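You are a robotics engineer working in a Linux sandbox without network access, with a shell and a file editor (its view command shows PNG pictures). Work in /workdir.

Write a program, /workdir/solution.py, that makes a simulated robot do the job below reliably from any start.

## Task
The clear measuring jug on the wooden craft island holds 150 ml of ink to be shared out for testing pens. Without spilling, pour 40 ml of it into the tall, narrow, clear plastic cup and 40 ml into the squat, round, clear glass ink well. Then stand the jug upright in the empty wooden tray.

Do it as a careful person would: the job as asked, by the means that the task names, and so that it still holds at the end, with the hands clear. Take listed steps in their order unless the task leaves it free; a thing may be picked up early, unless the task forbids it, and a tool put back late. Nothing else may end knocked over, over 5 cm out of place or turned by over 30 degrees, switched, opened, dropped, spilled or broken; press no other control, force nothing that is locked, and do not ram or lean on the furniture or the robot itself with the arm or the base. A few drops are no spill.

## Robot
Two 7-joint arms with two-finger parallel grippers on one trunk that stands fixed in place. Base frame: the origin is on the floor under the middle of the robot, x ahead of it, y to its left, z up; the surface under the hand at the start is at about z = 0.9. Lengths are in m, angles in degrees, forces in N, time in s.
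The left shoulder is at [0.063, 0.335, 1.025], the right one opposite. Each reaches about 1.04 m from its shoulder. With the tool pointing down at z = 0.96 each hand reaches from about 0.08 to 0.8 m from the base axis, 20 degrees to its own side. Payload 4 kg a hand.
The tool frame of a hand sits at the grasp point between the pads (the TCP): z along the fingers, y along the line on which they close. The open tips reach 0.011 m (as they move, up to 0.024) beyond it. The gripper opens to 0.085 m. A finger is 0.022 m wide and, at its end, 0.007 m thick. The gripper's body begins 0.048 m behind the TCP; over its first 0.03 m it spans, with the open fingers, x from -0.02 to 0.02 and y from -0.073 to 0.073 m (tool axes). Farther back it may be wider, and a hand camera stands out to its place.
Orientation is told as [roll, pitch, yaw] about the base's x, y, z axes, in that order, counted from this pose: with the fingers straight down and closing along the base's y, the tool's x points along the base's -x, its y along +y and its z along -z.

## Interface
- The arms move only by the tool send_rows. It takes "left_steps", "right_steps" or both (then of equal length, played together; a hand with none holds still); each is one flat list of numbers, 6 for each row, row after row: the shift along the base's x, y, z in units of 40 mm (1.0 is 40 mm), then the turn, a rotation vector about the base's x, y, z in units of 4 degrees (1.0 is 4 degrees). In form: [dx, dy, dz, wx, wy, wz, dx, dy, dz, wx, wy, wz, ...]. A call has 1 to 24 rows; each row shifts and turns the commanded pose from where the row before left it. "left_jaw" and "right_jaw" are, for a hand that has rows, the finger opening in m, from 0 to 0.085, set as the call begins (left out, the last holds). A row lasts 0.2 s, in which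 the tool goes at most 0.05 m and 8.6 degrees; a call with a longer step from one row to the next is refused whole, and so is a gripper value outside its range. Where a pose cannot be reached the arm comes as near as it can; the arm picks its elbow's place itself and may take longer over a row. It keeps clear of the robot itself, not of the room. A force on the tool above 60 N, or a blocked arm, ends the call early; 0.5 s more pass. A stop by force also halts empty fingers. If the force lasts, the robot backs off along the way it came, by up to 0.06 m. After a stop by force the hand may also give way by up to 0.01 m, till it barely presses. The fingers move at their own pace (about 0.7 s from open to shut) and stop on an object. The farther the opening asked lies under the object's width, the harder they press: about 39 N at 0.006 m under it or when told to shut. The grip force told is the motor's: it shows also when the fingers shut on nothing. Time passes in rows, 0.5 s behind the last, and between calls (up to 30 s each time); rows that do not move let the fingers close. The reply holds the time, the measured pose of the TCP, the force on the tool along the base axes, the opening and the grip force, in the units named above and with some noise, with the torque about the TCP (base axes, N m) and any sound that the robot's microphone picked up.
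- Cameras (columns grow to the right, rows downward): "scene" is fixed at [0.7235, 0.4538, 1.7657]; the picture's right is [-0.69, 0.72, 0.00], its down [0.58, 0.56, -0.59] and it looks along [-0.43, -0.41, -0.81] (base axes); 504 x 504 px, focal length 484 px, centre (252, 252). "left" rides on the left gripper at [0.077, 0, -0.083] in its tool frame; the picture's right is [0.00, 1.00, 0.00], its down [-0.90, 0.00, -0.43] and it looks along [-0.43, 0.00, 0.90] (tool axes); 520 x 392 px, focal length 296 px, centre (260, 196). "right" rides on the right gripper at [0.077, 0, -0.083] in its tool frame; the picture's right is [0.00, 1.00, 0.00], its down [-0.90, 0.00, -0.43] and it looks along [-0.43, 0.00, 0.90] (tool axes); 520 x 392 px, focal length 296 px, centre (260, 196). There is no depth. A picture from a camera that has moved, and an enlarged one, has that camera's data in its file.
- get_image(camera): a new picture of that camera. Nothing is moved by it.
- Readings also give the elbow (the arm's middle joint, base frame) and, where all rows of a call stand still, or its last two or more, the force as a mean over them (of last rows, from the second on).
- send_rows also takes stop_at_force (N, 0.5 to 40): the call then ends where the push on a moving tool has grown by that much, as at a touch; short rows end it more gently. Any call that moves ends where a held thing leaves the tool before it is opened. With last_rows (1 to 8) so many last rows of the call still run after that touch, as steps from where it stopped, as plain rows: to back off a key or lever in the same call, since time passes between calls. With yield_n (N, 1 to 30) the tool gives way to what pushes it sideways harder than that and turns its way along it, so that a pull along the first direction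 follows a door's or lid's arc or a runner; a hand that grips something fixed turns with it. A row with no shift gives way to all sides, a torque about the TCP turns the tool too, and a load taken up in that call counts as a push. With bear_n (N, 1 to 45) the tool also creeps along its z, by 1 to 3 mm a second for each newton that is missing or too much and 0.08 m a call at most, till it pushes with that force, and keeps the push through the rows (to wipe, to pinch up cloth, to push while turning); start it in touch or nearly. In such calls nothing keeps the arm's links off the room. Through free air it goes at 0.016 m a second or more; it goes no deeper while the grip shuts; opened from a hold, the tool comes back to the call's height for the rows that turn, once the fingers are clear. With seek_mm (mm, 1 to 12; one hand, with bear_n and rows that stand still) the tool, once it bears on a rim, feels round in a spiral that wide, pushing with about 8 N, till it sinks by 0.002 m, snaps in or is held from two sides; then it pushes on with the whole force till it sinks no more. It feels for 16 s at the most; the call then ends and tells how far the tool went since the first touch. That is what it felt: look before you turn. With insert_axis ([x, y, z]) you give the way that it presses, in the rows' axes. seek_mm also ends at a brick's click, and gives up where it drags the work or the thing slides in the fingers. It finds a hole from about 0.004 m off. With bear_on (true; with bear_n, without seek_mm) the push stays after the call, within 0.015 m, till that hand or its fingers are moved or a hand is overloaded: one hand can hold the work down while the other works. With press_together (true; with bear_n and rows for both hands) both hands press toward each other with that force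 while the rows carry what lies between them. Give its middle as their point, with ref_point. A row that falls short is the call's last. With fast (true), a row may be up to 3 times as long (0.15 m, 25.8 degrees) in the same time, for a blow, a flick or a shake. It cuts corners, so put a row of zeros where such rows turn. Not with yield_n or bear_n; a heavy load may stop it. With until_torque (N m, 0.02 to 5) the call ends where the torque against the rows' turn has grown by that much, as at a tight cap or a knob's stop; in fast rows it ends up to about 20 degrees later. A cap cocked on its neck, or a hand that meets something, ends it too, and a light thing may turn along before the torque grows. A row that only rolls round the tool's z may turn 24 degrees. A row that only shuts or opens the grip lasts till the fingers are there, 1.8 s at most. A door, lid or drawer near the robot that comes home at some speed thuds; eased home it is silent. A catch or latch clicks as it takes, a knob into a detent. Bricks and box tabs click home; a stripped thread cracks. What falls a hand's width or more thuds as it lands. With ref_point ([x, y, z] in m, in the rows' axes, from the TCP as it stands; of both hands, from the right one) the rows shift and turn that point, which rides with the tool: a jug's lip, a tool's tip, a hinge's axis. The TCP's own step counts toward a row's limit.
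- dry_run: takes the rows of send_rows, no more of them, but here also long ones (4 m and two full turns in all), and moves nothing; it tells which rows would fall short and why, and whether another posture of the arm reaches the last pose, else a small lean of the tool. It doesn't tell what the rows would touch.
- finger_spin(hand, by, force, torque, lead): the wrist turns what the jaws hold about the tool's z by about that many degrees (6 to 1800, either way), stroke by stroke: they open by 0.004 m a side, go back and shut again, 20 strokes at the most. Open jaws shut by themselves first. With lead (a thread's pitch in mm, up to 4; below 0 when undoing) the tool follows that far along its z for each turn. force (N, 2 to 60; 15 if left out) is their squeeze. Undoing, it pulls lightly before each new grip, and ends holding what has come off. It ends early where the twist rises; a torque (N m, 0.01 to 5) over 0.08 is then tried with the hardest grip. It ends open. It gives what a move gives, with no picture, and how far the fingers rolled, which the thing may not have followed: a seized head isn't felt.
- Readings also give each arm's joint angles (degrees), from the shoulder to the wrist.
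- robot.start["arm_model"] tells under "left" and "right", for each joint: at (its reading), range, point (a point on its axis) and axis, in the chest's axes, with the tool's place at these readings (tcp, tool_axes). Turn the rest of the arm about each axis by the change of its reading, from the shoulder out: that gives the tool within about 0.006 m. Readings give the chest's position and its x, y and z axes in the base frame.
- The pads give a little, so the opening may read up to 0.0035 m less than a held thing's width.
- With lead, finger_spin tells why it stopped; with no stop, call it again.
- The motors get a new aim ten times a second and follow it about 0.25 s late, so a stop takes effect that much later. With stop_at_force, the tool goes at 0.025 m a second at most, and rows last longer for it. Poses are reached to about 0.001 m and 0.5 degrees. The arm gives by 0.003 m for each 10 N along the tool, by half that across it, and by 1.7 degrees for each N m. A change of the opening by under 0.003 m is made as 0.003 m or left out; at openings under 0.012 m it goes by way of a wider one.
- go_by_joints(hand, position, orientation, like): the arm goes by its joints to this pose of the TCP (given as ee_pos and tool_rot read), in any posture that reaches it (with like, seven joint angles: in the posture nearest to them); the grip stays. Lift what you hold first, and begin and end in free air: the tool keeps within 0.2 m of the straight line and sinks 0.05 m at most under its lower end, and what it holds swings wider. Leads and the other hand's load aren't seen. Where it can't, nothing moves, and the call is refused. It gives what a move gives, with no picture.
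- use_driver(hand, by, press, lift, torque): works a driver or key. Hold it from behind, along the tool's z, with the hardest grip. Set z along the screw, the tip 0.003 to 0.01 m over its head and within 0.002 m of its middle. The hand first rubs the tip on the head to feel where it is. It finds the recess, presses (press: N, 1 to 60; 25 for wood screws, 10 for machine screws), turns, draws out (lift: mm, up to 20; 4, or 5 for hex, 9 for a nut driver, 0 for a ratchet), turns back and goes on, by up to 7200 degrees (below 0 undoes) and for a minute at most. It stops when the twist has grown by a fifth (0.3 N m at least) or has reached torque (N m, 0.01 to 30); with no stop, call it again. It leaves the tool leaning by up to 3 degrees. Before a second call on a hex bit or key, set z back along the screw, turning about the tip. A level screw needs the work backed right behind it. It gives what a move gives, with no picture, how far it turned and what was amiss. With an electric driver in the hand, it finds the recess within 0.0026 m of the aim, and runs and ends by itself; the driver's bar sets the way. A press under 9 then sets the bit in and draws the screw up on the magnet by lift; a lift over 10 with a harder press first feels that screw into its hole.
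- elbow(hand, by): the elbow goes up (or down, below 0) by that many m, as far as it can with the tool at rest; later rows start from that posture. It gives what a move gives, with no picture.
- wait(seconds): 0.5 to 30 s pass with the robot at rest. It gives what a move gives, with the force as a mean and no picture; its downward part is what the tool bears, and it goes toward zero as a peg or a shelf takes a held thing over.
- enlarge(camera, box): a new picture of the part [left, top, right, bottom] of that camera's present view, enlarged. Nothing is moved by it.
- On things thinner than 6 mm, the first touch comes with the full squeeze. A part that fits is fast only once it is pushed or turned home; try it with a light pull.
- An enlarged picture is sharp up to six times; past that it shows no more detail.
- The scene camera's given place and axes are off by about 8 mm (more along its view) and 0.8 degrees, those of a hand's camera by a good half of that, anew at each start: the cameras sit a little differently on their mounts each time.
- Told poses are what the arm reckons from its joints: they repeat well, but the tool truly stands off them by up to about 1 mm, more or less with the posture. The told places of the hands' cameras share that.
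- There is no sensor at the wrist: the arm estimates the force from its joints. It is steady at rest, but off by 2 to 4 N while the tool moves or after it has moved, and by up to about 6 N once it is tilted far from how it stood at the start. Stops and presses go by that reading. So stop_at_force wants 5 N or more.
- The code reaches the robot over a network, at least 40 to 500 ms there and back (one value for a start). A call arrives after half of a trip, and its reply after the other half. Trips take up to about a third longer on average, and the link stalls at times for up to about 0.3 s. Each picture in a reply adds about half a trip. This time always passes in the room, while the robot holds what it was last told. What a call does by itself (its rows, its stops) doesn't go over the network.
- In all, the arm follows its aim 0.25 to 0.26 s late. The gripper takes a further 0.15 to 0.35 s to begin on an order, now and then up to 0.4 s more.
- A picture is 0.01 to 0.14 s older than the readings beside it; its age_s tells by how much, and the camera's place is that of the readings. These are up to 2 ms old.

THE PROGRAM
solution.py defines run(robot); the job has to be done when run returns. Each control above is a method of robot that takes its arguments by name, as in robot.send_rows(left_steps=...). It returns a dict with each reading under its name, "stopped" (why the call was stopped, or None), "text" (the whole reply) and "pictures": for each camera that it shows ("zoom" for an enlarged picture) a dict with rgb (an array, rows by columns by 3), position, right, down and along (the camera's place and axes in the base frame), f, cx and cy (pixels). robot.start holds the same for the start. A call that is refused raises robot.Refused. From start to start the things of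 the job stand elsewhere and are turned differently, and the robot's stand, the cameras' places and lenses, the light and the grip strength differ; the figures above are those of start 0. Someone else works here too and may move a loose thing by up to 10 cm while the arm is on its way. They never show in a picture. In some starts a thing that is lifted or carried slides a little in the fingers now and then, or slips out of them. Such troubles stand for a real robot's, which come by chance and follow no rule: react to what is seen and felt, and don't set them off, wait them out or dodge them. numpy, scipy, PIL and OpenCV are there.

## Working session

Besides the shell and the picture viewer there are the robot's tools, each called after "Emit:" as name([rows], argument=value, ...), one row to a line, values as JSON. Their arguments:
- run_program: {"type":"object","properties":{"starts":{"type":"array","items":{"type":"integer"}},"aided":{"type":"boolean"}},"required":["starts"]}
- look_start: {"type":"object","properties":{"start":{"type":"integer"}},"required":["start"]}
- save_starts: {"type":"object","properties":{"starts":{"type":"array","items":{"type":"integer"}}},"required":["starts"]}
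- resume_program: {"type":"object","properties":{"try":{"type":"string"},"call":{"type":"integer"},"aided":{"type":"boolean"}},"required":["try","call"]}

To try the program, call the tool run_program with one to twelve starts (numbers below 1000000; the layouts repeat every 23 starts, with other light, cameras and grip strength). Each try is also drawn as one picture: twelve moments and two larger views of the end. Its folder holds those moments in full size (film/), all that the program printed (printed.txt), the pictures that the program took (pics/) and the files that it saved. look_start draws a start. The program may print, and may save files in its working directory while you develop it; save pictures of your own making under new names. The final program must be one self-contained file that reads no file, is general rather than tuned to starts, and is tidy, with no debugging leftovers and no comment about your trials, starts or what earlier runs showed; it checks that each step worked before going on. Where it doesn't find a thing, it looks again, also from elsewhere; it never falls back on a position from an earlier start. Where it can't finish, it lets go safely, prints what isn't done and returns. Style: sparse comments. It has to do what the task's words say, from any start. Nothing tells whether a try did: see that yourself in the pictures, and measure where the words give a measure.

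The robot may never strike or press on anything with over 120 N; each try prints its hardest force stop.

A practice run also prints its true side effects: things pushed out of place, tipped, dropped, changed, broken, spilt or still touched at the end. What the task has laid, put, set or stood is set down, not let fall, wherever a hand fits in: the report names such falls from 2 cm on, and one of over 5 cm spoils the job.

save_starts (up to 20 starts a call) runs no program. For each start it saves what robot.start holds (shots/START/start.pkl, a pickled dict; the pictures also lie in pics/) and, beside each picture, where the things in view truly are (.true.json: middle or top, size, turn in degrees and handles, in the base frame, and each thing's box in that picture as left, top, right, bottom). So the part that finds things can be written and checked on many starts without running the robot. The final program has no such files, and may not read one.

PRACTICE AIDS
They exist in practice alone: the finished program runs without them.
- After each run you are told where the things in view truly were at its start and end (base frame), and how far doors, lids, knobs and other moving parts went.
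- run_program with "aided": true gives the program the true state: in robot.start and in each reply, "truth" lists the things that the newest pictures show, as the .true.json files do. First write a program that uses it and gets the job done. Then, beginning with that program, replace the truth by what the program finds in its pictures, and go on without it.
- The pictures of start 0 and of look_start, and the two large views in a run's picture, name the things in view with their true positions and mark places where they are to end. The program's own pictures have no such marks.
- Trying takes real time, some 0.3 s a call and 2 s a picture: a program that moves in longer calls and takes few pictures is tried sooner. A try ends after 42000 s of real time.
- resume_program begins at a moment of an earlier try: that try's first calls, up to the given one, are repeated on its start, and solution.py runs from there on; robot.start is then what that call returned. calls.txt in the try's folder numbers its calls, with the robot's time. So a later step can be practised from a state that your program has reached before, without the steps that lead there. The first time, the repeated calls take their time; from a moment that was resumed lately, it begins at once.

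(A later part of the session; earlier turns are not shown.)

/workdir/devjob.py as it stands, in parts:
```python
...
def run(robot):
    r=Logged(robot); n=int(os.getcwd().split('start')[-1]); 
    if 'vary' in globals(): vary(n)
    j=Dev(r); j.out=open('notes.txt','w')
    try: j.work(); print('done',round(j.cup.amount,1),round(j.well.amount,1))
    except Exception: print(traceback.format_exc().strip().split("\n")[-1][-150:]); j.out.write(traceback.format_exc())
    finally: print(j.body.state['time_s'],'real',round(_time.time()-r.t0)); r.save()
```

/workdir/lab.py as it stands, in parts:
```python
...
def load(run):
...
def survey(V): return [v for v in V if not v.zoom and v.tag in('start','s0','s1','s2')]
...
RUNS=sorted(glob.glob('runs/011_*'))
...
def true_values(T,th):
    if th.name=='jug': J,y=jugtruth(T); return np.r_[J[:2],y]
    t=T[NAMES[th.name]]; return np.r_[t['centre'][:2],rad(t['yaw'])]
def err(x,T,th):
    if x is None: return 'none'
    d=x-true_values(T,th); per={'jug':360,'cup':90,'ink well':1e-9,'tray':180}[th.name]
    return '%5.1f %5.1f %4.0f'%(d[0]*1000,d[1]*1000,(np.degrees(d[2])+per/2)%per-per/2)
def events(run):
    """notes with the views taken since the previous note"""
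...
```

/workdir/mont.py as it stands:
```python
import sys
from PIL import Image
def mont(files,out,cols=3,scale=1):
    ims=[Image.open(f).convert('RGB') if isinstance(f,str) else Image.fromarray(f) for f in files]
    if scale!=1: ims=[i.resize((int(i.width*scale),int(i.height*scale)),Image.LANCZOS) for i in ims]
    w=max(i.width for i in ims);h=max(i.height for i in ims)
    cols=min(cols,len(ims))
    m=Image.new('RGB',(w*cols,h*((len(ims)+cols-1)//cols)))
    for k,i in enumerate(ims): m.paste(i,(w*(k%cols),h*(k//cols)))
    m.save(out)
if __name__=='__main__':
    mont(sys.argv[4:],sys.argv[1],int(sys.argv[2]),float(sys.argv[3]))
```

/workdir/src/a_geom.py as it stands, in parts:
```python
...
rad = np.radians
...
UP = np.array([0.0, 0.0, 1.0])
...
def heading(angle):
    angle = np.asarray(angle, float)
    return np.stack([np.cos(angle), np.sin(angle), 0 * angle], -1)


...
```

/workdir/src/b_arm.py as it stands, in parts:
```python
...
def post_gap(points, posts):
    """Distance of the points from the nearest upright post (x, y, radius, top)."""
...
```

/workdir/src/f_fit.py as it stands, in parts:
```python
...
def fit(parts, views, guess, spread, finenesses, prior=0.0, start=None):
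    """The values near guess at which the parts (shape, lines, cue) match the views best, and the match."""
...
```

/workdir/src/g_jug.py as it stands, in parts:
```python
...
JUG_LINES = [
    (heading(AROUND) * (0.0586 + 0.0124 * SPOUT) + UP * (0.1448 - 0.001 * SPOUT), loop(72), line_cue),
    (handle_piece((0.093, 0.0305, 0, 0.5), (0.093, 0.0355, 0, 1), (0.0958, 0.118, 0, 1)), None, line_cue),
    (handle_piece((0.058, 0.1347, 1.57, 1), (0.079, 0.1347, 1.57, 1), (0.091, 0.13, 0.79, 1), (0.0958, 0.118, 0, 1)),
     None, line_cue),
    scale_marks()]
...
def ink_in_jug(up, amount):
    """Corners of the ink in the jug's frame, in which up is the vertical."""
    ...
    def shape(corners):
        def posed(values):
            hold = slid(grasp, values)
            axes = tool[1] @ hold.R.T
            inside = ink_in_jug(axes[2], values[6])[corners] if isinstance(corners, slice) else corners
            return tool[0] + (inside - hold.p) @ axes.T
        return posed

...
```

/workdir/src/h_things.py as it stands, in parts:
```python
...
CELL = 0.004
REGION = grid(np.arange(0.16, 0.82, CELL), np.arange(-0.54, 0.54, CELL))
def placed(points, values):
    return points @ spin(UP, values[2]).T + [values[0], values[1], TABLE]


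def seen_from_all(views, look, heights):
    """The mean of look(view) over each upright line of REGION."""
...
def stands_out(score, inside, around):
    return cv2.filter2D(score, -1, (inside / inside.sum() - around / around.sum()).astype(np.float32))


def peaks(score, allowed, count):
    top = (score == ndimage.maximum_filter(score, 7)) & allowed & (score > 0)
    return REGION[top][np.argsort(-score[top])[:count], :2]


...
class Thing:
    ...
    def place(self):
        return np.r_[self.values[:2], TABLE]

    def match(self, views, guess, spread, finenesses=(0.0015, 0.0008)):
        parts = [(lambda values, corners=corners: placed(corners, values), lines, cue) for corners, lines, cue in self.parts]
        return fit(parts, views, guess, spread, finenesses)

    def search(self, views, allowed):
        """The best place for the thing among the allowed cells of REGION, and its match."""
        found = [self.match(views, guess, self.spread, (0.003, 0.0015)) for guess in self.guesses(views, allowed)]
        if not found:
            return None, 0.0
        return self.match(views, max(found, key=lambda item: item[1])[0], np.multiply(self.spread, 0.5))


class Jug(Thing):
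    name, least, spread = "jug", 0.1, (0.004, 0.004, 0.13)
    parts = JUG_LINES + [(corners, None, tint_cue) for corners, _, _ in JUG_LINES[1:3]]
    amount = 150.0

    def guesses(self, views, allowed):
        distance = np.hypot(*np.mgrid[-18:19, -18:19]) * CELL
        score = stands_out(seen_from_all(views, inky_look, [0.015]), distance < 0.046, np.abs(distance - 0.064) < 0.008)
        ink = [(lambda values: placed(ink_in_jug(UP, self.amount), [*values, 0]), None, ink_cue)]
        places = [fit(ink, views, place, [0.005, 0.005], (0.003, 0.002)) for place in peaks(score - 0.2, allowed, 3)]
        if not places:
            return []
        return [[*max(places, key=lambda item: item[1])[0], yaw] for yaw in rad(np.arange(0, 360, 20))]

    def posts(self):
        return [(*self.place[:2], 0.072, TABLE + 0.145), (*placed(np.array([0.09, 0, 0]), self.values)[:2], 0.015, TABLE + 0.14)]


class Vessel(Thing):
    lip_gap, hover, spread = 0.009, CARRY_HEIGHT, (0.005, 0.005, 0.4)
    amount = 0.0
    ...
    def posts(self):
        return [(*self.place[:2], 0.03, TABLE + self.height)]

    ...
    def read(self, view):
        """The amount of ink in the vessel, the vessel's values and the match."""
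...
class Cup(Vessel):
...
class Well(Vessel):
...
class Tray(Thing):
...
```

```bash
cd /workdir && cat src/i_job.py; cat dev.py devjob.py v1.py build.sh
```

```text
# ---------------------------------------------------------------- the job

SHARE = 40.0
UNKNOWN = [(0.55, y, 0.27, TABLE + 0.17) for y in (-0.45, -0.15, 0.15, 0.45)]  # the table before it has been seen
SURVEY = [(45, 62, 0.4, 0.06), (100, 48, 0.5, 0.04), (170, 58, 0.46, 0.12)]  # bearing, height, range, aim to the side


    """Things are not as planned; the step is planned anew."""


class Job:
    def __init__(self, robot):
        self.robot, self.body = robot, Body(robot)
        self.mounts = {hand: np.zeros(6) for hand in OTHER}
        self.jug, self.cup, self.well, self.tray = self.things = Jug(), Cup(), Well(), Tray()
        self.goals = [self.cup, self.well, self.tray]
        self.clutter = UNKNOWN
        self.hand = self.hold = self.state = None  # who holds the jug, how, and where it is

    def posts(self, but=()):
        standing_things = [t for t in self.things if t.values is not None and t not in but and not (t is self.jug and self.hand)]
        return self.clutter + [post for thing in standing_things for post in thing.posts()]

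    # ------------------------------------------------------------ looking

    def look(self, hand):
        return View(self.robot.get_image(camera=hand)["pictures"][hand], self.mounts[hand])

    def zoom(self, hand, view, point, reach):
        """The part of the hand's present view that lies within reach of a point, enlarged."""
        size = np.array(view.rgb.shape[1::-1])
        half = np.clip(reach * view.scale(point) / size[1], 0.09, 0.5) * size
        middle = np.clip(view.project(point), half, size - half)
        reply = self.robot.enlarge(camera=hand, box=np.r_[middle - half, middle + half].astype(int).tolist())
        return View(reply["pictures"]["zoom"], self.mounts[hand])

    def survey(self):
        """Look the table over from several sides, true the cameras and find the things."""
        views = [View(self.robot.start["pictures"][hand], self.mounts[hand]) for hand in OTHER]
        for shift in (0, 25, -25):
            for bearing, height, distance, aside in SURVEY:
                for hand, side in SIDE.items():
                    if self.body.aim_camera(hand, np.array([0.45, side * aside, TABLE]),
                                            side * rad(bearing + shift + np.array([0, 10, -10, 20, -20])),
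                                            rad([height, height + 6]), [distance, distance - 0.05], UNKNOWN):
                        views.append(self.look(hand))
            if calibrate(views, list(self.mounts.values())) < 0.001:
                break
        else:
            raise Failed("the cameras do not agree on the table")
        self.bare = seen_from_all(views, lambda view: warmth(view) > 0.55, [0]) > 0.55
        missing = [thing for thing in (self.jug, self.tray, self.well, self.cup) if not self.pick_out(thing, views)]
        for thing in missing:
            self.find(thing)
        self.clutter = clutter(views, [post for thing in self.things for post in thing.posts()])

    def pick_out(self, thing, views, within=1.0):
        others = [post for t in self.goals + [self.cup, self.well] if t is not thing and t.values is not None for post in t.posts()]
        if thing is not self.jug and self.jug.values is not None and not self.hand:
            others += self.jug.posts()
        allowed = post_gap(REGION, [] if thing is self.jug else others) > 0.01
        if thing.values is not None:
            allowed &= np.linalg.norm(REGION - thing.place, axis=2) < within
        values, match = thing.search(views, allowed)
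        self.note("search", thing, values, match)
        if match > thing.least:
            thing.values = values
        return match > thing.least

    def find(self, thing):
        """Look for a thing from new sides: first near where it was, then all over the table."""
        hands = [hand for hand in OTHER if hand != self.hand]
        near = thing.values is not None
        for attempt in range(4):
            views, target = [], thing.place if near and attempt < 2 else np.array([0.45, 0, TABLE])
            for k, bearing in enumerate((60, 115, 180, 20)):
                hand = hands[k % len(hands)]
                bearings = SIDE[hand] * rad(bearing + 17 * attempt + np.array([0, 15, -15, 30, -30]))
                if self.body.aim_camera(hand, target, bearings, rad([55, 65, 45]), [0.38 + 0.04 * attempt, 0.5],
                                        self.posts() + [(*target[:2], 0.2, TABLE + 0.15)]):
                    views.append(self.look(hand))
            if views and self.pick_out(thing, views, 0.17 if attempt == 0 else 1.0):
                return
        raise Failed(f"the {thing.name} was not found")

    def confirm(self, thing, views):
        """Refine a thing's place; if it is not there any more, find it and plan anew."""
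        values, match = thing.match(views, thing.values, [0.002, 0.002, 0.04], (0.0012, 0.0006))
        self.note("confirm", thing, values, match)
        if match > thing.least:
            thing.values = values
            return
        before = thing.values
        self.retire()
        self.find(thing)
        raise Again(f"the {thing.name} is now {np.linalg.norm(thing.values[:2] - before[:2]):.3f} m from where it was")

    def check_hold(self, views):
        """Measure how the jug sits in the fingers, and move the hand so that the jug is where it should be."""
        hold, amount, match = measure_hold(views, self.hold, self.body.pose(self.hand), self.jug.amount)
        self.note("hold", hold, amount, match)
        slid = np.linalg.norm(turn_of(hold.R @ self.hold.R.T)) > rad(1.2) or np.linalg.norm(hold.p - self.hold.p) > 0.002
        if slid:
            self.set_hold(hold)
            self.move([self.state])
        return slid

    def note(self, *args):
        pass

    # ------------------------------------------------------------ handling the jug

    def set_hold(self, hold):
        self.hold = hold
        self.body.loads[self.hand] = (JUG_BALLS - hold.p) @ hold.R

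    def forget_hold(self):
        del self.body.loads[self.hand]
        self.hand = self.hold = self.state = None

    def jug_values(self):
        """The held jug's x, y and yaw, from the hand's measured pose."""
        p, R = self.body.pose(self.hand)
        axes = R @ self.hold.R.T
        return np.r_[(p - axes @ self.hold.p)[:2], np.arctan2(-axes[0, 1], axes[1, 1])]

    def check_grip(self, stopped):
        """Raise Again if the jug has left the fingers, Failed if the arm was stopped."""
        hand = self.hand
        if self.body.state[hand + "_grip_width"] < 0.042 or "left the tool" in (stopped or ""):
            self.jug.values = self.jug_values()
            self.let_go()
            self.find(self.jug)
            raise Again("the jug slipped out of the fingers")
        if stopped:
            raise Failed(f"the {hand} arm was stopped: {stopped}")

    def move(self, states, step=0.012):
        """Take the jug to one state in a straight line, or through many, one to a row."""
        p, R = self.hold.tool(np.array(states))
        if len(states) == 1:
            self.check_grip(self.body.line(self.hand, p[0], R[0], step))
        else:
            self.check_grip(self.body.rows(self.hand, zip(p, R)))
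        self.state = states[-1]

    def retire(self):
        """Lift the held jug clear of whatever stands on the table."""
        if self.hand and raised(self.state, CARRY_HEIGHT)[2] > self.state[2] + 0.005:
            self.move([raised(self.state, CARRY_HEIGHT)], 0.02)

    def let_go(self):
        hand = self.hand
        self.forget_hold()
        self.body.jaw(hand, 0.075)
        self.body.line(hand, self.body.aim[hand][0] + 0.08 * UP)
        self.body.jaw(hand, 0.085)

    def make_way(self, hand, postures):
        """Get the other arm out of the way of the given postures."""
        other, sweep = OTHER[hand], self.body.solid(hand, postures)
        if ball_gap(*self.body.solid(other), *sweep) < 0.05 and not self.body.stow(other, self.posts(), sweep):
            raise Failed(f"the {other} arm could not make way")

    def legs(self, goals):
        """First legs toward the goals as (hand, leg), the best first."""
        posts = self.posts(but=[self.jug])
        if self.hand:
            arm, q = self.body.arms[self.hand], self.body.joints(self.hand)
            return [(self.hand, leg) for leg in plan(arm, q[None], self.hold[None], self.state[None], goals, posts)]
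        return self.grasps(self.jug.place, self.jug.values[2], goals)

    def grasps(self, foot, yaw, goals):
        found = [(hand, leg) for hand, arm in self.body.arms.items()
                 for leg in plan_grasp(arm, foot, yaw, goals, self.posts(but=[self.jug]))]
        return sorted(found, key=lambda item: (-item[1].reach, item[1].cost))

    def spots(self):
        """Bare places between the arms, the roomiest first."""
        room = np.minimum(post_gap(REGION, self.posts(but=[self.jug])), CELL * ndimage.distance_transform_edt(self.bare))
        inside = (REGION[..., 0] > 0.39) & (REGION[..., 0] < 0.6) & (np.abs(REGION[..., 1]) < 0.3) & (room > 0.08)
        score = np.where(inside, 1 + np.minimum(room, 0.11) - 0.2 * np.abs(REGION[..., 1]), 0)
        for _ in range(6):
            if score.max() > 0:
                place = REGION.reshape(-1, 3)[score.argmax()]
                score[np.linalg.norm(REGION - place, axis=2) < 0.06] = 0
                yield Spot(place)

    def next_leg(self):
        """The next carry: to the next goal or, if this grasp cannot get there, to a spot for a new grasp."""
        for hand, leg in self.legs(self.goals)[:1]:
            return self.goals[0], hand, leg
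        best, merit = None, (0, 0)
        for spot in self.spots():
            tried = []
            for hand, leg in self.legs([spot]):
                if len(tried) < 5 and all(abs(wrap(leg.end[3] - yaw)) > 0.6 for yaw in tried):
                    tried.append(leg.end[3])
                    for _, onward in self.grasps(spot.place, leg.end[3], self.goals)[:1]:
                        if (onward.reach, -onward.cost - leg.cost) > merit:
                            best, merit = (spot, hand, leg), (onward.reach, -onward.cost - leg.cost)
            if merit[0] == len(self.goals) and merit[1] > -2.5:
                break
        if best is None:
            raise Failed(f"no way to bring the jug to the {self.goals[0].name}")
        return best

    def grasp(self, hand, leg):
        body = self.body
        p, R = leg.hold.tool(leg.start)
        above = body.arms[hand].solve(leg.q[None], (p + 0.07 * UP)[None], R[None], 6)[0][0]
        self.make_way(hand, np.vstack([np.linspace(body.joints(hand), above, 8), leg.q]))
        if not body.swing(hand, above, self.posts()):
            body.stow(hand, self.posts())
            raise Again("the way to the jug was not free")
        view = self.look(hand)
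        self.confirm(self.jug, [self.zoom(hand, view, placed(np.array([0.04, 0, 0.09]), self.jug.values), 0.065)])
        state = standing(self.jug.place, self.jug.values[2])
        p, R = leg.hold.tool(state)
        stopped = body.line(hand, p + 0.04 * UP, R) or body.line(hand, p, stop_at_force=10)
        self.hand, self.state = hand, state
        self.set_hold(leg.hold)
        if stopped or not 0.045 < body.jaw(hand, 0) < 0.053:
            self.let_go()
            self.find(self.jug)
            raise Again("the fingers did not close on the handle")
        self.move([state + 0.025 * LIFT], 0.007)

    def carry(self, leg, hover):
        self.make_way(self.hand, leg.postures)
        for count in range(12, 90, 2):
            states = carry(self.body.arms[self.hand], self.hold[None], leg.start[None], leg.end[None], hover, leg.style[None], count)[0]
            p, R = self.hold.tool(np.vstack([leg.start, states]))
            if (np.linalg.norm(np.diff(p, axis=0), axis=1).max() < 0.035
                    and np.linalg.norm(turn_of(R[1:] @ transpose(R[:-1])), axis=1).max() < rad(8)):
                break
        self.move(states)

    def watch(self, leg):
        """Bring the free hand's camera to the side of where the leg ends; gives its view."""
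        other, yaw = OTHER[self.hand], leg.end[3]
        target = jug_points(leg.end, np.array([[-0.04, 0, 0.1]]))[0] * [1, 1, 0] + (TABLE + 0.08) * UP
        sides = np.ravel([[angle, -angle] for angle in (90, 110, 70, 130, 52)])
        if not self.body.aim_camera(other, target, yaw + rad(sides), rad([28, 38, 48]), [0.28, 0.36], self.posts(),
                                    self.body.solid(self.hand, leg.postures[15:])):
            return None
        return self.look(other)

    def hold_views(self, view):
        views = [self.look(self.hand)]
        if view is not None:
            views.append(self.zoom(OTHER[self.hand], view, jug_points(self.state, JUG_BALLS[1:2])[0], 0.1))
        return views

    def set_down(self, goal, leg):
        view = self.watch(leg)
        views = self.hold_views(view)
        if goal is self.tray:
            self.confirm(goal, views[:1] + [view] * (view is not None))
        self.check_hold(views)
        end = goal.visit(self.body.arms[self.hand], leg.end[3:4], [])[0][0, 0]
        self.move([end + 0.015 * LIFT])
        stopped = self.body.line(self.hand, *self.hold.tool(end - 0.012 * LIFT), step=0.004, stop_at_force=6)
        self.note("touch", stopped, self.body.pose(self.hand)[0] - self.hold.tool(end)[0])
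        hand, self.jug.values = self.hand, self.jug_values()
        self.let_go()
        try:
            self.confirm(self.jug, [self.zoom(hand, self.look(hand), placed(np.array([0.04, 0, 0.09]), self.jug.values), 0.065)])
        except Again:
            pass

    # ------------------------------------------------------------ pouring

    def fill(self, vessel, leg):
        other, yaw = OTHER[self.hand], leg.end[3]
        view = self.watch(leg)
        if view is None:
            raise Failed(f"no place to watch the {vessel.name} from")
        middle = vessel.place + 0.5 * vessel.height * UP
        self.confirm(vessel, [self.zoom(other, view, middle, 0.06)])
        self.move([pouring(vessel, yaw, READY_TILT) + 0.025 * LIFT], 0.02)
        self.check_hold(self.hold_views(view))
        self.move([pouring(vessel, yaw, READY_TILT)])
        self.confirm(vessel, [self.zoom(other, view, middle, 0.06)])
        doubt = True
        for _ in range(8):
            missing = SHARE - vessel.amount
            if missing < 2:
                return
            doubt |= self.check_hold(self.hold_views(view))
            wanted = missing * (0.55 if doubt else 0.8 if missing > 12 else 0.95)
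            tops = rad(np.arange(58, 84, 0.05))
            top = tops[np.argmin([abs(outflow(self.jug.amount + self.bias, t) - wanted) for t in tops])]
            self.move(pouring(vessel, yaw, dose_tilts(top)))
            self.robot.wait(seconds=1)
            amount, values, match = vessel.read(self.zoom(other, view, middle, 0.06))
            self.note("dose", vessel, top, wanted, amount, values, match)
            if match < 0.2:
                amount = vessel.amount
            amounts = self.jug.amount + self.bias + np.arange(-40, 40, 0.25)
            flows = np.array([outflow(a, top) for a in amounts])
            self.bias = amounts[np.argmin(np.abs(flows - max(amount - vessel.amount, 0.3)))] - self.jug.amount
            doubt = amount - vessel.amount < 3
            self.jug.amount -= amount - vessel.amount
            vessel.amount = amount
        raise Failed(f"the {vessel.name} holds {vessel.amount:.0f} ml")

    bias = -35.0

    # ------------------------------------------------------------ the whole

    def step(self):
        goal, hand, leg = self.next_leg()
        self.note("leg", goal, hand, leg)
        if not self.hand:
            self.grasp(hand, leg)
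            return
        self.carry(leg, goal.hover)
        if isinstance(goal, Vessel):
            self.fill(goal, leg)
        else:
            self.set_down(goal, leg)
        if goal is self.goals[0]:
            self.goals.pop(0)

    def work(self):
        self.survey()
        for _ in range(24):
            try:
                self.step()
            except Again as news:
                print(f"{news}; planning anew")
            if not self.goals:
                return
        raise Failed("too many setbacks")


def run(robot):
    Job(robot).work()
import pickle as _pk, time as _time
class Logged:
    def __init__(s,robot):
        s._r=robot; s.start=robot.start; s.Refused=robot.Refused; s.log=[('start',{},robot.start)]; s.tag=''; s.t0=_time.time()
    def __getattr__(s,n):
        f=getattr(s._r,n)
        def g(**k):
            t=_time.time(); r=f(**k); r['_real']=_time.time()-t; s.log.append((n+':'+str(s.tag),k,r)); return r
        return g
    def save(s): _pk.dump(s.log,open('log.pkl','wb'))
import os, traceback
NAMES={'jug':'measuring jug','cup':'pen cup','ink well':'ink well','tray':'finished work tray'}
def _tv(T,th):
    t=T.get(NAMES[th.name])
    if t is None: return None
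    y=rad(t['yaw']); c=np.array(t['centre'])-(.0135*heading(y) if th.name=='jug' else 0); return np.r_[c[:2],y]
def _err(x,T,th):
    tv=_tv(T,th)
    if x is None or tv is None: return '-'
    d=x-tv; per={'jug':360,'cup':90,'ink well':1e-9,'tray':180}[th.name]
    return '%.0f,%.0f,%.0f'%(d[0]*1000,d[1]*1000,(np.degrees(d[2])+per/2)%per-per/2)
def true_hold(T,tool):
    t=T['measuring jug']; c=np.array(t['centre']); h=np.array(t['handles'][0]); return c,h,t['tilt']
class Dev(Job):
    def truth(s):
        T={}
        for e in s.robot.log:
            for t in e[2].get('truth',[]): T[t['name']]=t
        return T
    def note(s,kind,*a):
        T=s.truth(); t=s.body.state['time_s']; r=s.robot
        rec=dict(hand=s.hand,hold=None if s.hold is None else (s.hold.p,s.hold.R),state=s.state,amount=s.jug.amount,mounts={h:m.copy() for h,m in s.mounts.items()},
                 values={th.name:th.values for th in s.things},bias=getattr(s,'bias',0))
        if kind in('search','confirm'): txt='%s %s m%.2f'%(a[0].name[-4:],_err(a[1],T,a[0]),a[2]); rec.update(name=a[0].name,x=a[1])
        elif kind=='hold':
            p,R=s.body.pose(s.hand); A=R@a[0].R.T; c=p+A@(np.array([.0135,0,.0725])-a[0].p); j=T.get('measuring jug')
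            txt='p%s V%.0f m%.2f tilt %.1f'%(((a[0].p-GRIP)*1000).round().astype(int),a[1],a[2],np.degrees(np.arccos(A[2,2])))
            if j: txt+='/%d e%s'%(j['tilt'],((c-j['centre'])*1000).round().astype(int))
            rec.update(new=(a[0].p,a[0].R))
        elif kind=='dose': txt='%.2f want %.1f was %.1f now %.1f m%.2f b%.0f'%(np.degrees(a[1]),a[2],a[0].amount,a[3],a[5],s.bias); rec.update(name=a[0].name,top=a[1],was=a[0].amount,now=a[3])
        elif kind=='leg': txt='%s %s r%d c%.1f'%(a[0].name[-4:],a[1],a[2].reach,a[2].cost)
        else: txt=' '.join(str(x.round(4) if hasattr(x,'round') else x)[:50] for x in a)
        r.log.append(('note:'+kind,rec,{})); s.out.write('%.0f %s %s\n'%(t,kind,txt)); s.out.flush()
def run(robot):
    r=Logged(robot); n=int(os.getcwd().split('start')[-1]); 
    if 'vary' in globals(): vary(n)
    j=Dev(r); j.out=open('notes.txt','w')
    try: j.work(); print('done',round(j.cup.amount,1),round(j.well.amount,1))
    except Exception: print(traceback.format_exc().strip().split("\n")[-1][-150:]); j.out.write(traceback.format_exc())
    finally: print(j.body.state['time_s'],'real',round(_time.time()-r.t0)); r.save()
def vary(n):
    if n%2: HOLDS.p[:,2]=.118
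#!/bin/bash
cd /workdir; cat src/*.py dev.py devjob.py "$@" > solution.py; python3 -c "import ast;ast.parse(open('solution.py').read())" && python3 -m pyflakes solution.py 2>/dev/null | head
```

```bash
cd /workdir && cat lab.py; ls runs | tail -30; cat runs/012_start49/notes.txt; ls tmp | tail -30
```

```text
import glob,pickle,time,os,sys
for f in sorted(glob.glob('/workdir/src/*.py')): exec(compile(open(f).read(),f,'exec'))
from mont import mont
np.set_printoptions(linewidth=200,suppress=True,precision=3)
def load(run):
    L=pickle.load(open(run+'/log.pkl','rb')); M={h:np.zeros(6) for h in OTHER}; V=[]; T={}; st=L[0][2]
    for tag,k,r in L:
        if 'left_ee_pos' in r: st=r
        for t in r.get('truth',[]): T[t['name']]=t
        for c,p in r.get('pictures',{}).items():
            h=k['camera'] if c=='zoom' else c
            if h=='scene': continue
            v=View(p,M[h]); v.tag=tag.split(':')[-1]; v.hand=h; v.zoom=c=='zoom'; v.truth=dict(T); v.state=st; V.append(v)
    if os.path.exists(run+'/mount.pkl'):
        for h,m in pickle.load(open(run+'/mount.pkl','rb')).items(): M[h][:]=m
    return V,M
def survey(V): return [v for v in V if not v.zoom and v.tag in('start','s0','s1','s2')]
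def jugtruth(T):
    j=T['measuring jug']; yaw=rad(j['yaw']); J=np.array(j['centre'])-.0135*heading(yaw); J[2]=TABLE; return J,yaw
RUNS=sorted(glob.glob('runs/011_*'))
def draw(v,P,lines=None,im=None,col=(255,0,0),k=2,dots=False):
    if im is None: im=cv2.resize(v.rgb,None,fx=k,fy=k,interpolation=cv2.INTER_CUBIC)
    a,b,s,_=trace(v,P,lines); u=v.project(P); u=u[a]*(1-s)+u[b]*s
    for p in (v.project(P) if dots else u[::2]): cv2.circle(im,tuple(np.clip(((p+.5)*k-.5)*16,-1e6,1e6).astype(int).tolist()),16,col,-1,cv2.LINE_AA,4)
    return im
def plane(v,origin,ax,ay,w,h,res=.00025):
    g=origin+np.arange(0,w,res)[None,:,None]*ax+np.arange(0,h,res)[:,None,None]*ay
    return sample(v.rgb,v.project(g))
NAMES={'jug':'measuring jug','cup':'pen cup','ink well':'ink well','tray':'finished work tray'}
def true_values(T,th):
    if th.name=='jug': J,y=jugtruth(T); return np.r_[J[:2],y]
    t=T[NAMES[th.name]]; return np.r_[t['centre'][:2],rad(t['yaw'])]
def err(x,T,th):
    if x is None: return 'none'
    d=x-true_values(T,th); per={'jug':360,'cup':90,'ink well':1e-9,'tray':180}[th.name]
    return '%5.1f %5.1f %4.0f'%(d[0]*1000,d[1]*1000,(np.degrees(d[2])+per/2)%per-per/2)
def events(run):
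    """notes with the views taken since the previous note"""
    L=pickle.load(open(run+'/log.pkl','rb')); M={h:np.zeros(6) for h in OTHER}; T={}; st=L[0][2]; out=[]; V=[]; ALL=[]
    for tag,k,r in L:
        if tag.startswith('note'):
            for h in M: M[h][:]=k['mounts'][h]
            e=type('E',(),{})(); e.__dict__.update(k); e.kind=tag[5:]; e.views=V; e.all=list(ALL); e.truth=dict(T); e.st=st; e.run=run; e.start=L[0][2]; V=[]
            if e.hand:
                e.tool=(np.array(st[e.hand+'_ee_pos']),Rotation.from_euler('xyz',st[e.hand+'_tool_rot'],degrees=True).as_matrix()@TOOL_ZERO); e.H=Hold(*e.hold)
            out.append(e); continue
        if 'left_ee_pos' in r: st=r
        for t in r.get('truth',[]): T[t['name']]=t
        for c,p in r.get('pictures',{}).items():
            h=k['camera'] if c=='zoom' else c
            if h=='scene': continue
            v=View(p,M[h]); v.hand=h; v.zoom=c=='zoom'; V.append(v); ALL.append(v)
    return out
def drawjug(v,tool,h,a,k=1):
    A=tool[1]@h.R.T; im=None
    for cc,l,_ in JUG_LINES+[(ink_in_jug(A[2],a),None,0)]: im=draw(v,tool[0]+(cc-h.p)@A.T,l,im,k=k,col=(0,255,0))
    return im
def nominal(e):
    k=int(e.H.R[0,1]*HOLDS.R[0,0,1]<0); n=int(e.run.split('start')[-1]); p=GRIP.copy()
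    if '012_' in e.run: p[2]=.118 if n%2 else .127
    return Hold(p,HOLDS.R[k])
def holderr(e,h):
    p,R=e.tool; A=R@h.R.T; j=e.truth['measuring jug']
    c=p+A@(np.array([.0135,0,.0725])-h.p)-j['centre']; g=p+A@(np.array([.0935,0,.08])-h.p)-j['handles'][0]
    return np.r_[c@A*1000,g@A*1000,np.degrees(np.arccos(A[2,2]))-j['tilt']]
def truehold(e):
    h0=nominal(e)
    def H(x): B=Rotation.from_rotvec(-x[3:]).as_matrix(); return Hold(h0.p-B@x[:3],B@h0.R)
    r=least_squares(lambda x:np.r_[holderr(e,H(x)),x[:3]*[200,500,30],x[3:]*3],np.zeros(6)); return H(r.x),np.r_[r.x[:3]*1000,np.degrees(r.x[3:])]
009_start7
009_start8
010_start100
010_start123
010_start146
010_start169
010_start31
010_start54
010_start77
010_start8
011_start23
011_start24
011_start25
011_start26
011_start27
011_start28
011_start29
011_start32
011_start33
011_start34
011_start36
011_start41
012_start46
012_start47
012_start48
012_start49
012_start50
012_start51
012_start53
012_start56
43 search jug 2,0,-1 m0.14
43 search tray -1,1,0 m0.59
43 search well 0,0,0 m0.42
43 search cup -1,1,3 m0.34
43 leg cup left r1 c0.0
65 confirm jug 0,1,-0 m0.21
74 leg cup left r1 c0.0
86 confirm cup -1,2,1 m0.24
89 hold p[-1  1 -8] V150 m0.14 tilt 50.8/51 e[-1  2  0]
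92 confirm cup -1,2,1 m0.23
92 hold p[ -1  -1 -10] V148 m0.17 tilt 51.5/51 e[0 1 1]
100 dose 68.35 want 22.0 was 0.0 now 101.4 m0.11 b-35
100 hold p[  0  -1 -10] V146 m0.17 tilt 50.3/50 e[-1  2  1]
110 dose 71.60 want 22.0 was 0.0 now 17.8 m0.23 b-71
110 hold p[ 0  0 -9] V132 m0.16 tilt 49.3/50 e[-1  2  1]
118 dose 73.65 want 17.8 was 17.8 now 38.5 m0.24 b-76
118 leg spot left r1 c0.3
c5.py
c6.py
c7.py
cal004.pkl
d1.py
d10.py
d11.py
d12.py
d2.py
d3.py
d4.py
d5.py
d6.py
d7.py
d8.py
d9.py
dbg1.py
e1.py
e2.py
e3.py
e4.py
e5.py
e6.py
e7.py
left0.png
m.png
m1.png
m2.png
scenes0.png
scenes1.png
```

```bash
cd /workdir && ls runs/012_start49 runs/012_start49/film | head -40; python3 - <<'E'
import pickle
L=pickle.load(open('runs/012_start49/log.pkl','rb'))
s=L[0][2]
print(s.keys()); print(s['text'][:600]); print({k:s['arm_model']['left'][k] for k in ('at','range')})
for t in s['truth']: print(t)
E
cat mont.py
```

```text
runs/012_start49:
calls.txt
film
film.png
log.pkl
notes.txt
pics
printed.txt
solution.py

runs/012_start49/film:
00_0s.png
01_8s.png
02_27s.png
03_37s.png
04_43s.png
05_65s.png
06_79s.png
07_86s.png
08_92s.png
09_100s.png
10_118s.png
11_121s.png
dict_keys(['stopped', 'text', 'time_s', 'left_ee_pos', 'left_tool_rot', 'left_ft_force', 'left_torque', 'left_grip_width', 'left_grip_force', 'left_joint angles', 'left_elbow', 'right_ee_pos', 'right_tool_rot', 'right_ft_force', 'right_torque', 'right_grip_width', 'right_grip_force', 'right_joint angles', 'right_elbow', 'chest position', 'chest axes', 'truth', 'pictures', 'arm_model'])
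time_s: 0.0
left_ee_pos: [0.3403, 0.1604, 1.1962]
left_tool_rot: [0.0, 0.0, -0.1]
left_ft_force: [0.0, 0.0, 0.0]
left_torque: [0.0, 0.0, 0.0]
left_grip_width: 0.0852
left_grip_force: 0.1
left_joint angles: [23.5, 2.8, -8.1, 76.1, 0.4, 101.1, 148.6]
left_elbow: [0.0801, 0.327, 1.4449]
right_ee_pos: [0.3514, -0.1329, 1.196]
right_tool_rot: [0.0, 0.0, -0.1]
right_ft_force: [0.0, 0.0, 0.0]
right_torque: [0.0, 0.0, 0.0]
right_grip_width: 0.0852
right_grip_force: 0.0
right_joint angles: [33.3, 6.0, -0.6, 72.6, 0.1, 101.4, 146.0]
right_elbow: [0.099, -0.3102, 1.4429]
chest position: [0.0, 0.0, 1.0247
{'at': [23.48, 2.84, -8.06, 76.08, 0.44, 101.08, 148.6], 'range': [[-175.0, 175.0], [-126.0, 126.0], [-175.0, 175.0], [2.0, 145.0], [-175.0, 175.0], [-117.0, 117.0], [-175.0, 175.0]]}
{'name': 'measuring jug', 'centre': [0.452, 0.29, 0.972], 'size': [0.173, 0.12, 0.145], 'yaw': -137.0, 'tilt': 0, 'foot_top_z': [0.9, 1.045], 'handles': [[0.394, 0.235, 0.98]]}
{'name': 'pen cup', 'centre': [0.424, 0.073, 0.942], 'size': [0.04, 0.04, 0.085], 'yaw': -96.0, 'tilt': 0, 'foot_top_z': [0.9, 0.985]}
{'name': 'ink well', 'centre': [0.631, -0.134, 0.923], 'size': [0.06, 0.058, 0.045], 'yaw': -28.0, 'tilt': 0, 'foot_top_z': [0.9, 0.945]}
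{'name': 'finished work tray', 'centre': [0.53, -0.34, 0.917], 'size': [0.26, 0.2, 0.035], 'yaw': 0.0, 'tilt': 0, 'foot_top_z': [0.9, 0.935]}
import sys
from PIL import Image
def mont(files,out,cols=3,scale=1):
    ims=[Image.open(f).convert('RGB') if isinstance(f,str) else Image.fromarray(f) for f in files]
    if scale!=1: ims=[i.resize((int(i.width*scale),int(i.height*scale)),Image.LANCZOS) for i in ims]
    w=max(i.width for i in ims);h=max(i.height for i in ims)
    cols=min(cols,len(ims))
    m=Image.new('RGB',(w*cols,h*((len(ims)+cols-1)//cols)))
    for k,i in enumerate(ims): m.paste(i,(w*(k%cols),h*(k//cols)))
    m.save(out)
if __name__=='__main__':
    mont(sys.argv[4:],sys.argv[1],int(sys.argv[2]),float(sys.argv[3]))
```

View /workdir/start0/pics/000_scene.png

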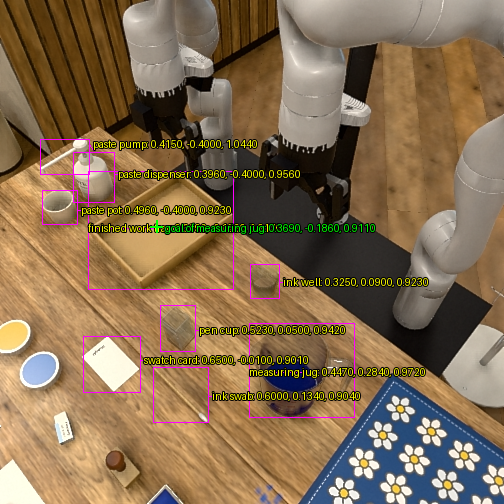

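```bash
cd /workdir && cat > tmp/f1.py <<'E'
from lab import *
import multiprocessing as mp
def one(run):
    out=[]
    if '011_' in run:
        V,M=load(run); S=survey(V); T={}
        for v in V: 
            if v.tag in('start','s0','s1','s2'): T=v.truth
    else:
        E=events(run); S=[v for v in E[0].all]; T=E[0].truth
    things=Jug(),Tray(),Well(),Cup(); posts=[]
    s=run[5:]
    for th in things:
        al=post_gap(REGION,posts)>.01
        x,m=th.search(S,al)
        # wrong: exclude truth
        tv=true_values(T,th); al2=al&(np.linalg.norm(REGION[...,:2]-tv[:2],axis=2)>(.12 if th.name in('jug','tray') else .05))
        x2,m2=th.search(S,al2)
        s+=' | %s %s m%.2f w%.2f'%(th.name[-4:],err(x,T,th),m,m2)
        th.values=x; posts+=th.posts()
    return s
if __name__=='__main__':
    with mp.Pool(2) as p:
        for s in p.imap(one,RUNS+sorted(glob.glob('runs/012_*'))): print(s,flush=True)
E
OMP_NUM_THREADS=1 PYTHONPATH=. timeout 570 python3 tmp/f1.py
```

```text
Traceback (most recent call last):
  File "/workdir/tmp/f1.py", line 1, in <module>
    from lab import *
  File "/workdir/lab.py", line 2, in <module>
    for f in sorted(glob.glob('/workdir/src/*.py')): exec(compile(open(f).read(),f,'exec'))
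                                                     ~~~~^^^^^^^^^^^^^^^^^^^^^^^^^^^^^^^^^^
  File "/workdir/src/a_geom.py", line 8, in <module>
    import cv2
ModuleNotFoundError: No module named 'cv2'
```

```bash
cd /workdir && python3 - <<'E'
import re
s=open('src/h_things.py').read()
old=s[s.index("class Jug(Thing):"):s.index("    def posts(self):\n        return [(*self.place[:2], 0.072")]
new='''class Jug(Thing):
    name, least, spread = "jug", 0.12, (0.003, 0.003, 0.13)
    amount = 150.0

    @property
    def parts(self):
        handle = [(corners, None, tint_cue) for corners, _, _ in JUG_LINES[1:3]]
        return JUG_LINES + handle + 2 * [(ink_in_jug(UP, self.amount), None, ink_cue)]

    def guesses(self, views, allowed):
        distance = np.hypot(*np.mgrid[-18:19, -18:19]) * CELL
        score = stands_out(seen_from_all(views, inky_look, [0.015]), distance < 0.046, np.abs(distance - 0.064) < 0.008)
        ink = [(lambda values: placed(ink_in_jug(UP, self.amount), [*values, 0]), None, ink_cue)]
        places = [fit(ink, views, place, [0.005, 0.005], (0.003, 0.002)) for place in peaks(score - 0.2, allowed, 3)]
        if not places:
            return []
        self.inks = [round(float(p[1]),2) for p in places]
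        return [[*max(places, key=lambda item: item[1])[0], yaw] for yaw in rad(np.arange(0, 360, 20))]

'''
open('src/h_things.py','w').write(s.replace(old,new))
E
cat > tmp/f2.py <<'E'
from lab import *
import multiprocessing as mp
def one(run):
    out=[]
    if '011_' in run:
        V,M=load(run); S=survey(V); T={}
        for v in V: 
            if v.tag in('start','s0','s1','s2'): T=v.truth
    else:
        E=events(run); S=[v for v in E[0].all]; T=E[0].truth
    s=run[5:]; th=Jug(); al=np.ones(REGION.shape[:2],bool)
    t=time.time(); x,m=th.search(S,al); t=time.time()-t; i1=th.inks; th.inks=None
    tv=true_values(T,th); al2=al&(np.linalg.norm(REGION[...,:2]-tv[:2],axis=2)>.12)
    x2,m2=th.search(S,al2)
    ys=[th.match(S,[*x[:2],x[2]+d],th.spread,(.003,.0015))[1] for d in rad(np.arange(0,330,30))]
    s+=' | %s m%.2f w%.2f %s %s yaw %.2f next %.2f t%.0f'%(err(x,T,th),m,m2,i1,th.inks,ys[0],max(ys[2:]),t)
    if '012_' in run:
        for e in E:
            if e.kind=='confirm' and e.name=='jug':
                x,m=th.match(e.views[-1:],e.values['jug'],[.002,.002,.04],(.0012,.0006)); s+=' | conf %s m%.2f'%(err(x,e.truth,th),m)
                s+=' w%.2f'%max(th.match(e.views[-1:],e.values['jug']+[*(r*heading(a)[:2]),0],[.002,.002,.04],(.0012,.0006))[1] for r in(.02,.05) for a in (0,1.5,3,4.5))
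    return s
if __name__=='__main__':
    with mp.Pool(2) as p:
        for s in p.imap(one,RUNS+sorted(glob.glob('runs/012_*'))): print(s,flush=True)
E
timeout 570 ./py.sh tmp/f2.py
```

```text
011_start23 |   0.9  -0.9    1 m0.17 w0.10 [0.42, 0.2] [0.2] yaw 0.17 next 0.16 t3
011_start24 |   3.0   6.5  129 m0.21 w0.00 [0.46] None yaw 0.20 next 0.19 t2
011_start25 |  -1.9   0.8   -0 m0.22 w0.00 [0.45] None yaw 0.24 next 0.23 t3
011_start26 |   0.1  -0.1    0 m0.16 w0.00 [0.39] None yaw 0.17 next 0.17 t3
011_start27 |   1.1   0.5    0 m0.21 w0.09 [0.44, 0.14] [0.14] yaw 0.22 next 0.15 t3
011_start28 |   1.2  -0.3   -0 m0.22 w0.00 [0.47] None yaw 0.23 next 0.17 t3
011_start29 |   0.5  -0.2    1 m0.20 w0.10 [0.4, 0.19] [0.19] yaw 0.20 next 0.15 t3
011_start32 |   2.7  -0.4 -156 m0.21 w0.00 [0.42] None yaw 0.20 next 0.20 t2
011_start33 |  -0.2   1.8    0 m0.21 w0.08 [0.44, 0.13] [0.13] yaw 0.21 next 0.15 t3
011_start34 |   0.7   0.7    0 m0.19 w0.08 [0.37, 0.14] [0.14] yaw 0.20 next 0.14 t3
011_start36 |  -0.8   0.0   -0 m0.20 w0.11 [0.42, 0.17] [0.17] yaw 0.20 next 0.15 t3
011_start41 |   2.1   0.4    1 m0.22 w0.00 [0.45] None yaw 0.23 next 0.17 t3
012_start46 |  -0.6   1.3   -1 m0.17 w0.07 [0.38, 0.11] [0.11] yaw 0.18 next 0.15 t3 | conf   1.6   0.4    1 m0.16 w0.08 | conf   1.4   0.7    2 m0.14 w0.09
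012_start47 |   2.2   1.7   -1 m0.23 w0.00 [0.42] None yaw 0.24 next 0.20 t2 | conf   6.7   2.1   -3 m0.11 w0.07
012_start48 |  -4.3  -0.3    2 m0.19 w0.00 [0.41] None yaw 0.20 next 0.19 t3 | conf  -1.9   1.9    1 m0.19 w0.18
012_start49 |  -1.0   3.6    2 m0.17 w0.00 [0.35] None yaw 0.18 next 0.15 t3 | conf  -0.1   1.7    0 m0.17 w0.06
012_start50 |   1.0   2.0    1 m0.22 w0.10 [0.45, 0.14] [0.14] yaw 0.23 next 0.18 t3 | conf   0.4   1.3    0 m0.15 w0.05
012_start51 |  -0.1   1.0   -1 m0.24 w0.00 [0.47] None yaw 0.23 next 0.19 t3 | conf  -0.5   0.9   -1 m0.15 w0.06
012_start53 |  -0.4  -0.2   -1 m0.23 w0.00 [0.49] None yaw 0.24 next 0.20 t3 | conf   0.5   0.3    1 m0.16 w0.16
012_start56 |  -2.6   0.7    1 m0.20 w0.09 [0.43, 0.12] [0.12] yaw 0.21 next 0.16 t3
```

```bash
cd /workdir && cat > tmp/f3.py <<'E'
from lab import *
import multiprocessing as mp
def one(run):
    if '011_' in run:
        V,M=load(run); S=survey(V); T={}
        for v in V: 
            if v.tag in('start','s0','s1','s2'): T=v.truth
    else:
        E=events(run); S=[v for v in E[0].all]; T=E[0].truth
    th=Jug(); tv=true_values(T,th); s=run[5:]+' n%d'%len(S)
    P=th.parts
    ink=[(lambda values: placed(ink_in_jug(UP,values[2]), [*values[:2], 0]), None, ink_cue)]
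    x,m=fit(ink,S,[*tv[:2]+.004,150],[.004,.004,10],(.003,.0015,.0008)); s+=' ink %s V%.0f m%.2f |'%(((x[:2]-tv[:2])*1000).round(1),x[2],m)
    ys=rad(np.arange(0,360,12))
    for name,sel in (('rim',[0]),('bar',[1]),('yoke',[2]),('marks',[3]),('tbar',[4]),('tyoke',[5]),('all',[1,2,3,4,5])):
        parts=[(lambda values,c=P[k][0]: placed(c,values),P[k][1],P[k][2]) for k in sel]
        sc=np.array([fit(parts,S,[*x[:2],tv[2]+y],[.001,.001,.08],(.002,.0012))[1] for y in ys])
        s+=' %s %.2f/%.2f'%(name,sc[0],sc[3:-2].max())
    return s
if __name__=='__main__':
    with mp.Pool(2) as p:
        for s in p.imap(one,RUNS+sorted(glob.glob('runs/012_*'))): print(s,flush=True)
E
timeout 570 ./py.sh tmp/f3.py
```

```text
011_start23 n8 ink [ 0.3 -0.3] V127 m0.37 | rim 0.11/0.12 bar 0.19/0.06 yoke 0.08/0.11 marks 0.09/0.11 tbar 0.06/0.11 tyoke 0.17/0.12 all 0.12/0.06
011_start24 n8 ink [3.1 6.4] V149 m0.45 | rim 0.14/0.15 bar 0.17/0.09 yoke 0.13/0.18 marks 0.07/0.25 tbar 0.24/0.15 tyoke 0.23/0.19 all 0.19/0.06
011_start25 n8 ink [-1.5  0.3] V133 m0.41 | rim 0.21/0.23 bar 0.20/0.08 yoke 0.15/0.09 marks 0.13/0.10 tbar 0.19/0.20 tyoke 0.16/0.13 all 0.15/0.06
011_start26 n8 ink [0.5 0.6] V148 m0.34 | rim 0.10/0.12 bar 0.15/0.08 yoke 0.12/0.09 marks -0.00/0.11 tbar 0.17/0.12 tyoke 0.17/0.14 all 0.11/0.06
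011_start27 n8 ink [1.9 1. ] V140 m0.40 | rim 0.18/0.20 bar 0.19/0.09 yoke 0.15/0.11 marks 0.05/0.07 tbar 0.20/0.09 tyoke 0.20/0.12 all 0.15/0.05
011_start28 n8 ink [1.  1.1] V145 m0.43 | rim 0.17/0.15 bar 0.13/0.06 yoke 0.14/0.11 marks 0.09/0.12 tbar 0.22/0.14 tyoke 0.21/0.14 all 0.15/0.07
011_start29 n8 ink [-2.3  3.2] V134 m0.35 | rim 0.17/0.15 bar 0.18/0.11 yoke 0.17/0.10 marks 0.10/0.06 tbar 0.22/0.15 tyoke 0.19/0.12 all 0.18/0.06
011_start32 n8 ink [ 3.  -0.7] V142 m0.40 | rim 0.07/0.12 bar 0.16/0.10 yoke 0.14/0.16 marks 0.06/0.19 tbar 0.20/0.16 tyoke 0.24/0.27 all 0.15/0.08
011_start33 n8 ink [0.7 2.8] V164 m0.39 | rim 0.19/0.16 bar 0.21/0.17 yoke 0.10/0.10 marks 0.03/0.08 tbar 0.23/0.09 tyoke 0.22/0.11 all 0.15/0.05
011_start34 n8 ink [1.5 0.5] V161 m0.34 | rim 0.16/0.16 bar 0.15/0.06 yoke 0.08/0.09 marks 0.07/0.11 tbar 0.23/0.08 tyoke 0.20/0.12 all 0.14/0.04
011_start36 n8 ink [0.4 0.2] V154 m0.37 | rim 0.16/0.12 bar 0.14/0.08 yoke 0.05/0.10 marks 0.02/0.15 tbar 0.24/0.12 tyoke 0.21/0.15 all 0.13/0.05
011_start41 n8 ink [3.  1.7] V148 m0.40 | rim 0.22/0.19 bar 0.12/0.12 yoke 0.14/0.08 marks 0.04/0.07 tbar 0.20/0.09 tyoke 0.22/0.13 all 0.13/0.05
012_start46 n8 ink [-0.5  1.2] V138 m0.32 | rim 0.13/0.14 bar 0.17/0.08 yoke 0.10/0.13 marks 0.01/0.10 tbar 0.15/0.14 tyoke 0.23/0.14 all 0.09/0.06
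012_start47 n8 ink [2.9 2.5] V144 m0.39 | rim 0.19/0.19 bar 0.18/0.13 yoke 0.08/0.23 marks 0.28/0.24 tbar 0.22/0.14 tyoke 0.24/0.21 all 0.20/0.09
012_start48 n8 ink [-2.5  2. ] V104 m0.38 | rim 0.16/0.19 bar 0.28/0.11 yoke 0.13/0.15 marks 0.21/0.22 tbar 0.09/0.20 tyoke 0.12/0.13 all 0.15/0.07
012_start49 n8 ink [4.1 1.5] V133 m0.31 | rim 0.19/0.18 bar 0.20/0.09 yoke 0.11/0.11 marks 0.03/0.20 tbar 0.18/0.13 tyoke 0.21/0.16 all 0.14/0.06
012_start50 n8 ink [1.4 2.5] V141 m0.42 | rim 0.22/0.21 bar 0.13/0.07 yoke 0.15/0.13 marks 0.04/0.17 tbar 0.18/0.10 tyoke 0.17/0.14 all 0.14/0.07
012_start51 n8 ink [0.1 0.8] V136 m0.42 | rim 0.15/0.17 bar 0.15/0.07 yoke 0.05/0.11 marks 0.09/0.18 tbar 0.20/0.12 tyoke 0.14/0.21 all 0.12/0.07
012_start53 n8 ink [0.2 0.8] V145 m0.44 | rim 0.19/0.19 bar 0.23/0.07 yoke 0.15/0.12 marks 0.07/0.18 tbar 0.13/0.09 tyoke 0.17/0.14 all 0.15/0.07
012_start56 n8 ink [-1.8  1.4] V153 m0.38 | rim 0.20/0.18 bar 0.12/0.07 yoke 0.09/0.09 marks 0.03/0.08 tbar 0.21/0.09 tyoke 0.23/0.11 all 0.15/0.05
```

```bash
cd /workdir && python3 - <<'E'
s=open('src/h_things.py').read()
old=s[s.index("class Jug(Thing):"):s.index("    def posts(self):\n        return [(*self.place[:2], 0.072")]
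new='''class Jug(Thing):
    name, least, spread = "jug", 0.08, (0.004, 0.004, 0.13)
    parts = JUG_LINES + [(corners, None, tint_cue) for corners, _, _ in JUG_LINES[1:3]]
    amount = 150.0

    def guesses(self, views, allowed):
        distance = np.hypot(*np.mgrid[-18:19, -18:19]) * CELL
        score = stands_out(seen_from_all(views, inky_look, [0.015]), distance < 0.046, np.abs(distance - 0.064) < 0.008)
        ink = [(lambda values: placed(ink_in_jug(UP, self.amount), [*values, 0]), None, ink_cue)]
        found = [fit(ink, views, place, [0.005, 0.005], (0.003, 0.002)) for place in peaks(score - 0.2, allowed, 3)]
        place, match = max(found, key=lambda item: item[1], default=(None, 0))
        return [[*place, yaw] for yaw in rad(np.arange(0, 360, 20)) if match > 0.25]

'''
open('src/h_things.py','w').write(s.replace(old,new))
E
cat > tmp/f4.py <<'E'
from lab import *
import multiprocessing as mp
def one(run):
    E=events(run); s=run[5:]
    for e in E:
        if e.kind=='confirm':
            th={'jug':Jug,'cup':Cup}[e.name]()
            x,m=th.match(e.views[-1:],e.values[e.name],[.002,.002,.04],(.0012,.0006)); s+=' | %s %s m%.2f'%(e.name,err(x,e.truth,th),m)
            W=[th.match(e.views[-1:],e.values[e.name]+[*(r*heading(a)[:2]),0],[.002,.002,.04],(.0012,.0006))[1] for r in(.02,.05) for a in np.arange(6)]
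            s+=' w%.2f %.2f'%(max(W[:6]),max(W[6:]))
    return s
if __name__=='__main__':
    with mp.Pool(2) as p:
        for s in p.imap(one,sorted(glob.glob('runs/012_*'))): print(s,flush=True)
E
timeout 570 ./py.sh tmp/f4.py
```

```text
012_start46 | jug   1.6   0.3    1 m0.18 w0.06 0.05 | jug   1.4   0.2    2 m0.14 w0.05 0.03
012_start47 | jug   0.1   1.2    1 m0.15 w0.08 0.12 | cup  -1.0   0.1   -1 m0.28 w0.15 0.10 | cup  -1.1   0.1   -1 m0.27 w0.13 0.13
012_start48 | jug  -1.7   2.2    1 m0.21 w0.06 0.07
012_start49 | jug   0.4   0.9   -0 m0.21 w0.06 0.04 | cup  -1.3   2.1    1 m0.24 w0.13 0.15 | cup  -1.4   2.1    1 m0.23 w0.11 0.16
012_start50 | jug   0.2   0.9    0 m0.15 w0.05 0.04 | cup  -1.3   0.8   -1 m0.21 w0.22 0.07 | cup  -1.4   1.0   -1 m0.21 w0.21 0.06
012_start51 | jug  -0.6   0.8   -1 m0.17 w0.07 0.07 | cup  -1.0  -0.7   -1 m0.33 w0.20 0.20 | cup  -0.9  -0.9   -1 m0.31 w0.30 0.20
012_start53 | jug   0.5   0.2    1 m0.18 w0.05 0.06
012_start56
```

```bash
cd /workdir && cat > tmp/f5.py <<'E'
from lab import *
ims=[]
for n in (47,49,50,51):
    E=events('runs/012_start%d'%n)
    e=[e for e in E if e.kind=='confirm' and e.name=='cup'][0]
    ims+= [e.views[-2].rgb,e.views[-1].rgb]
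    e=[e for e in E if e.kind=='hold'][0]
    ims+= [e.views[0].rgb]
mont(ims,'tmp/m.png',3,1)
E
./py.sh tmp/f5.py
```

```text
(no output)
```

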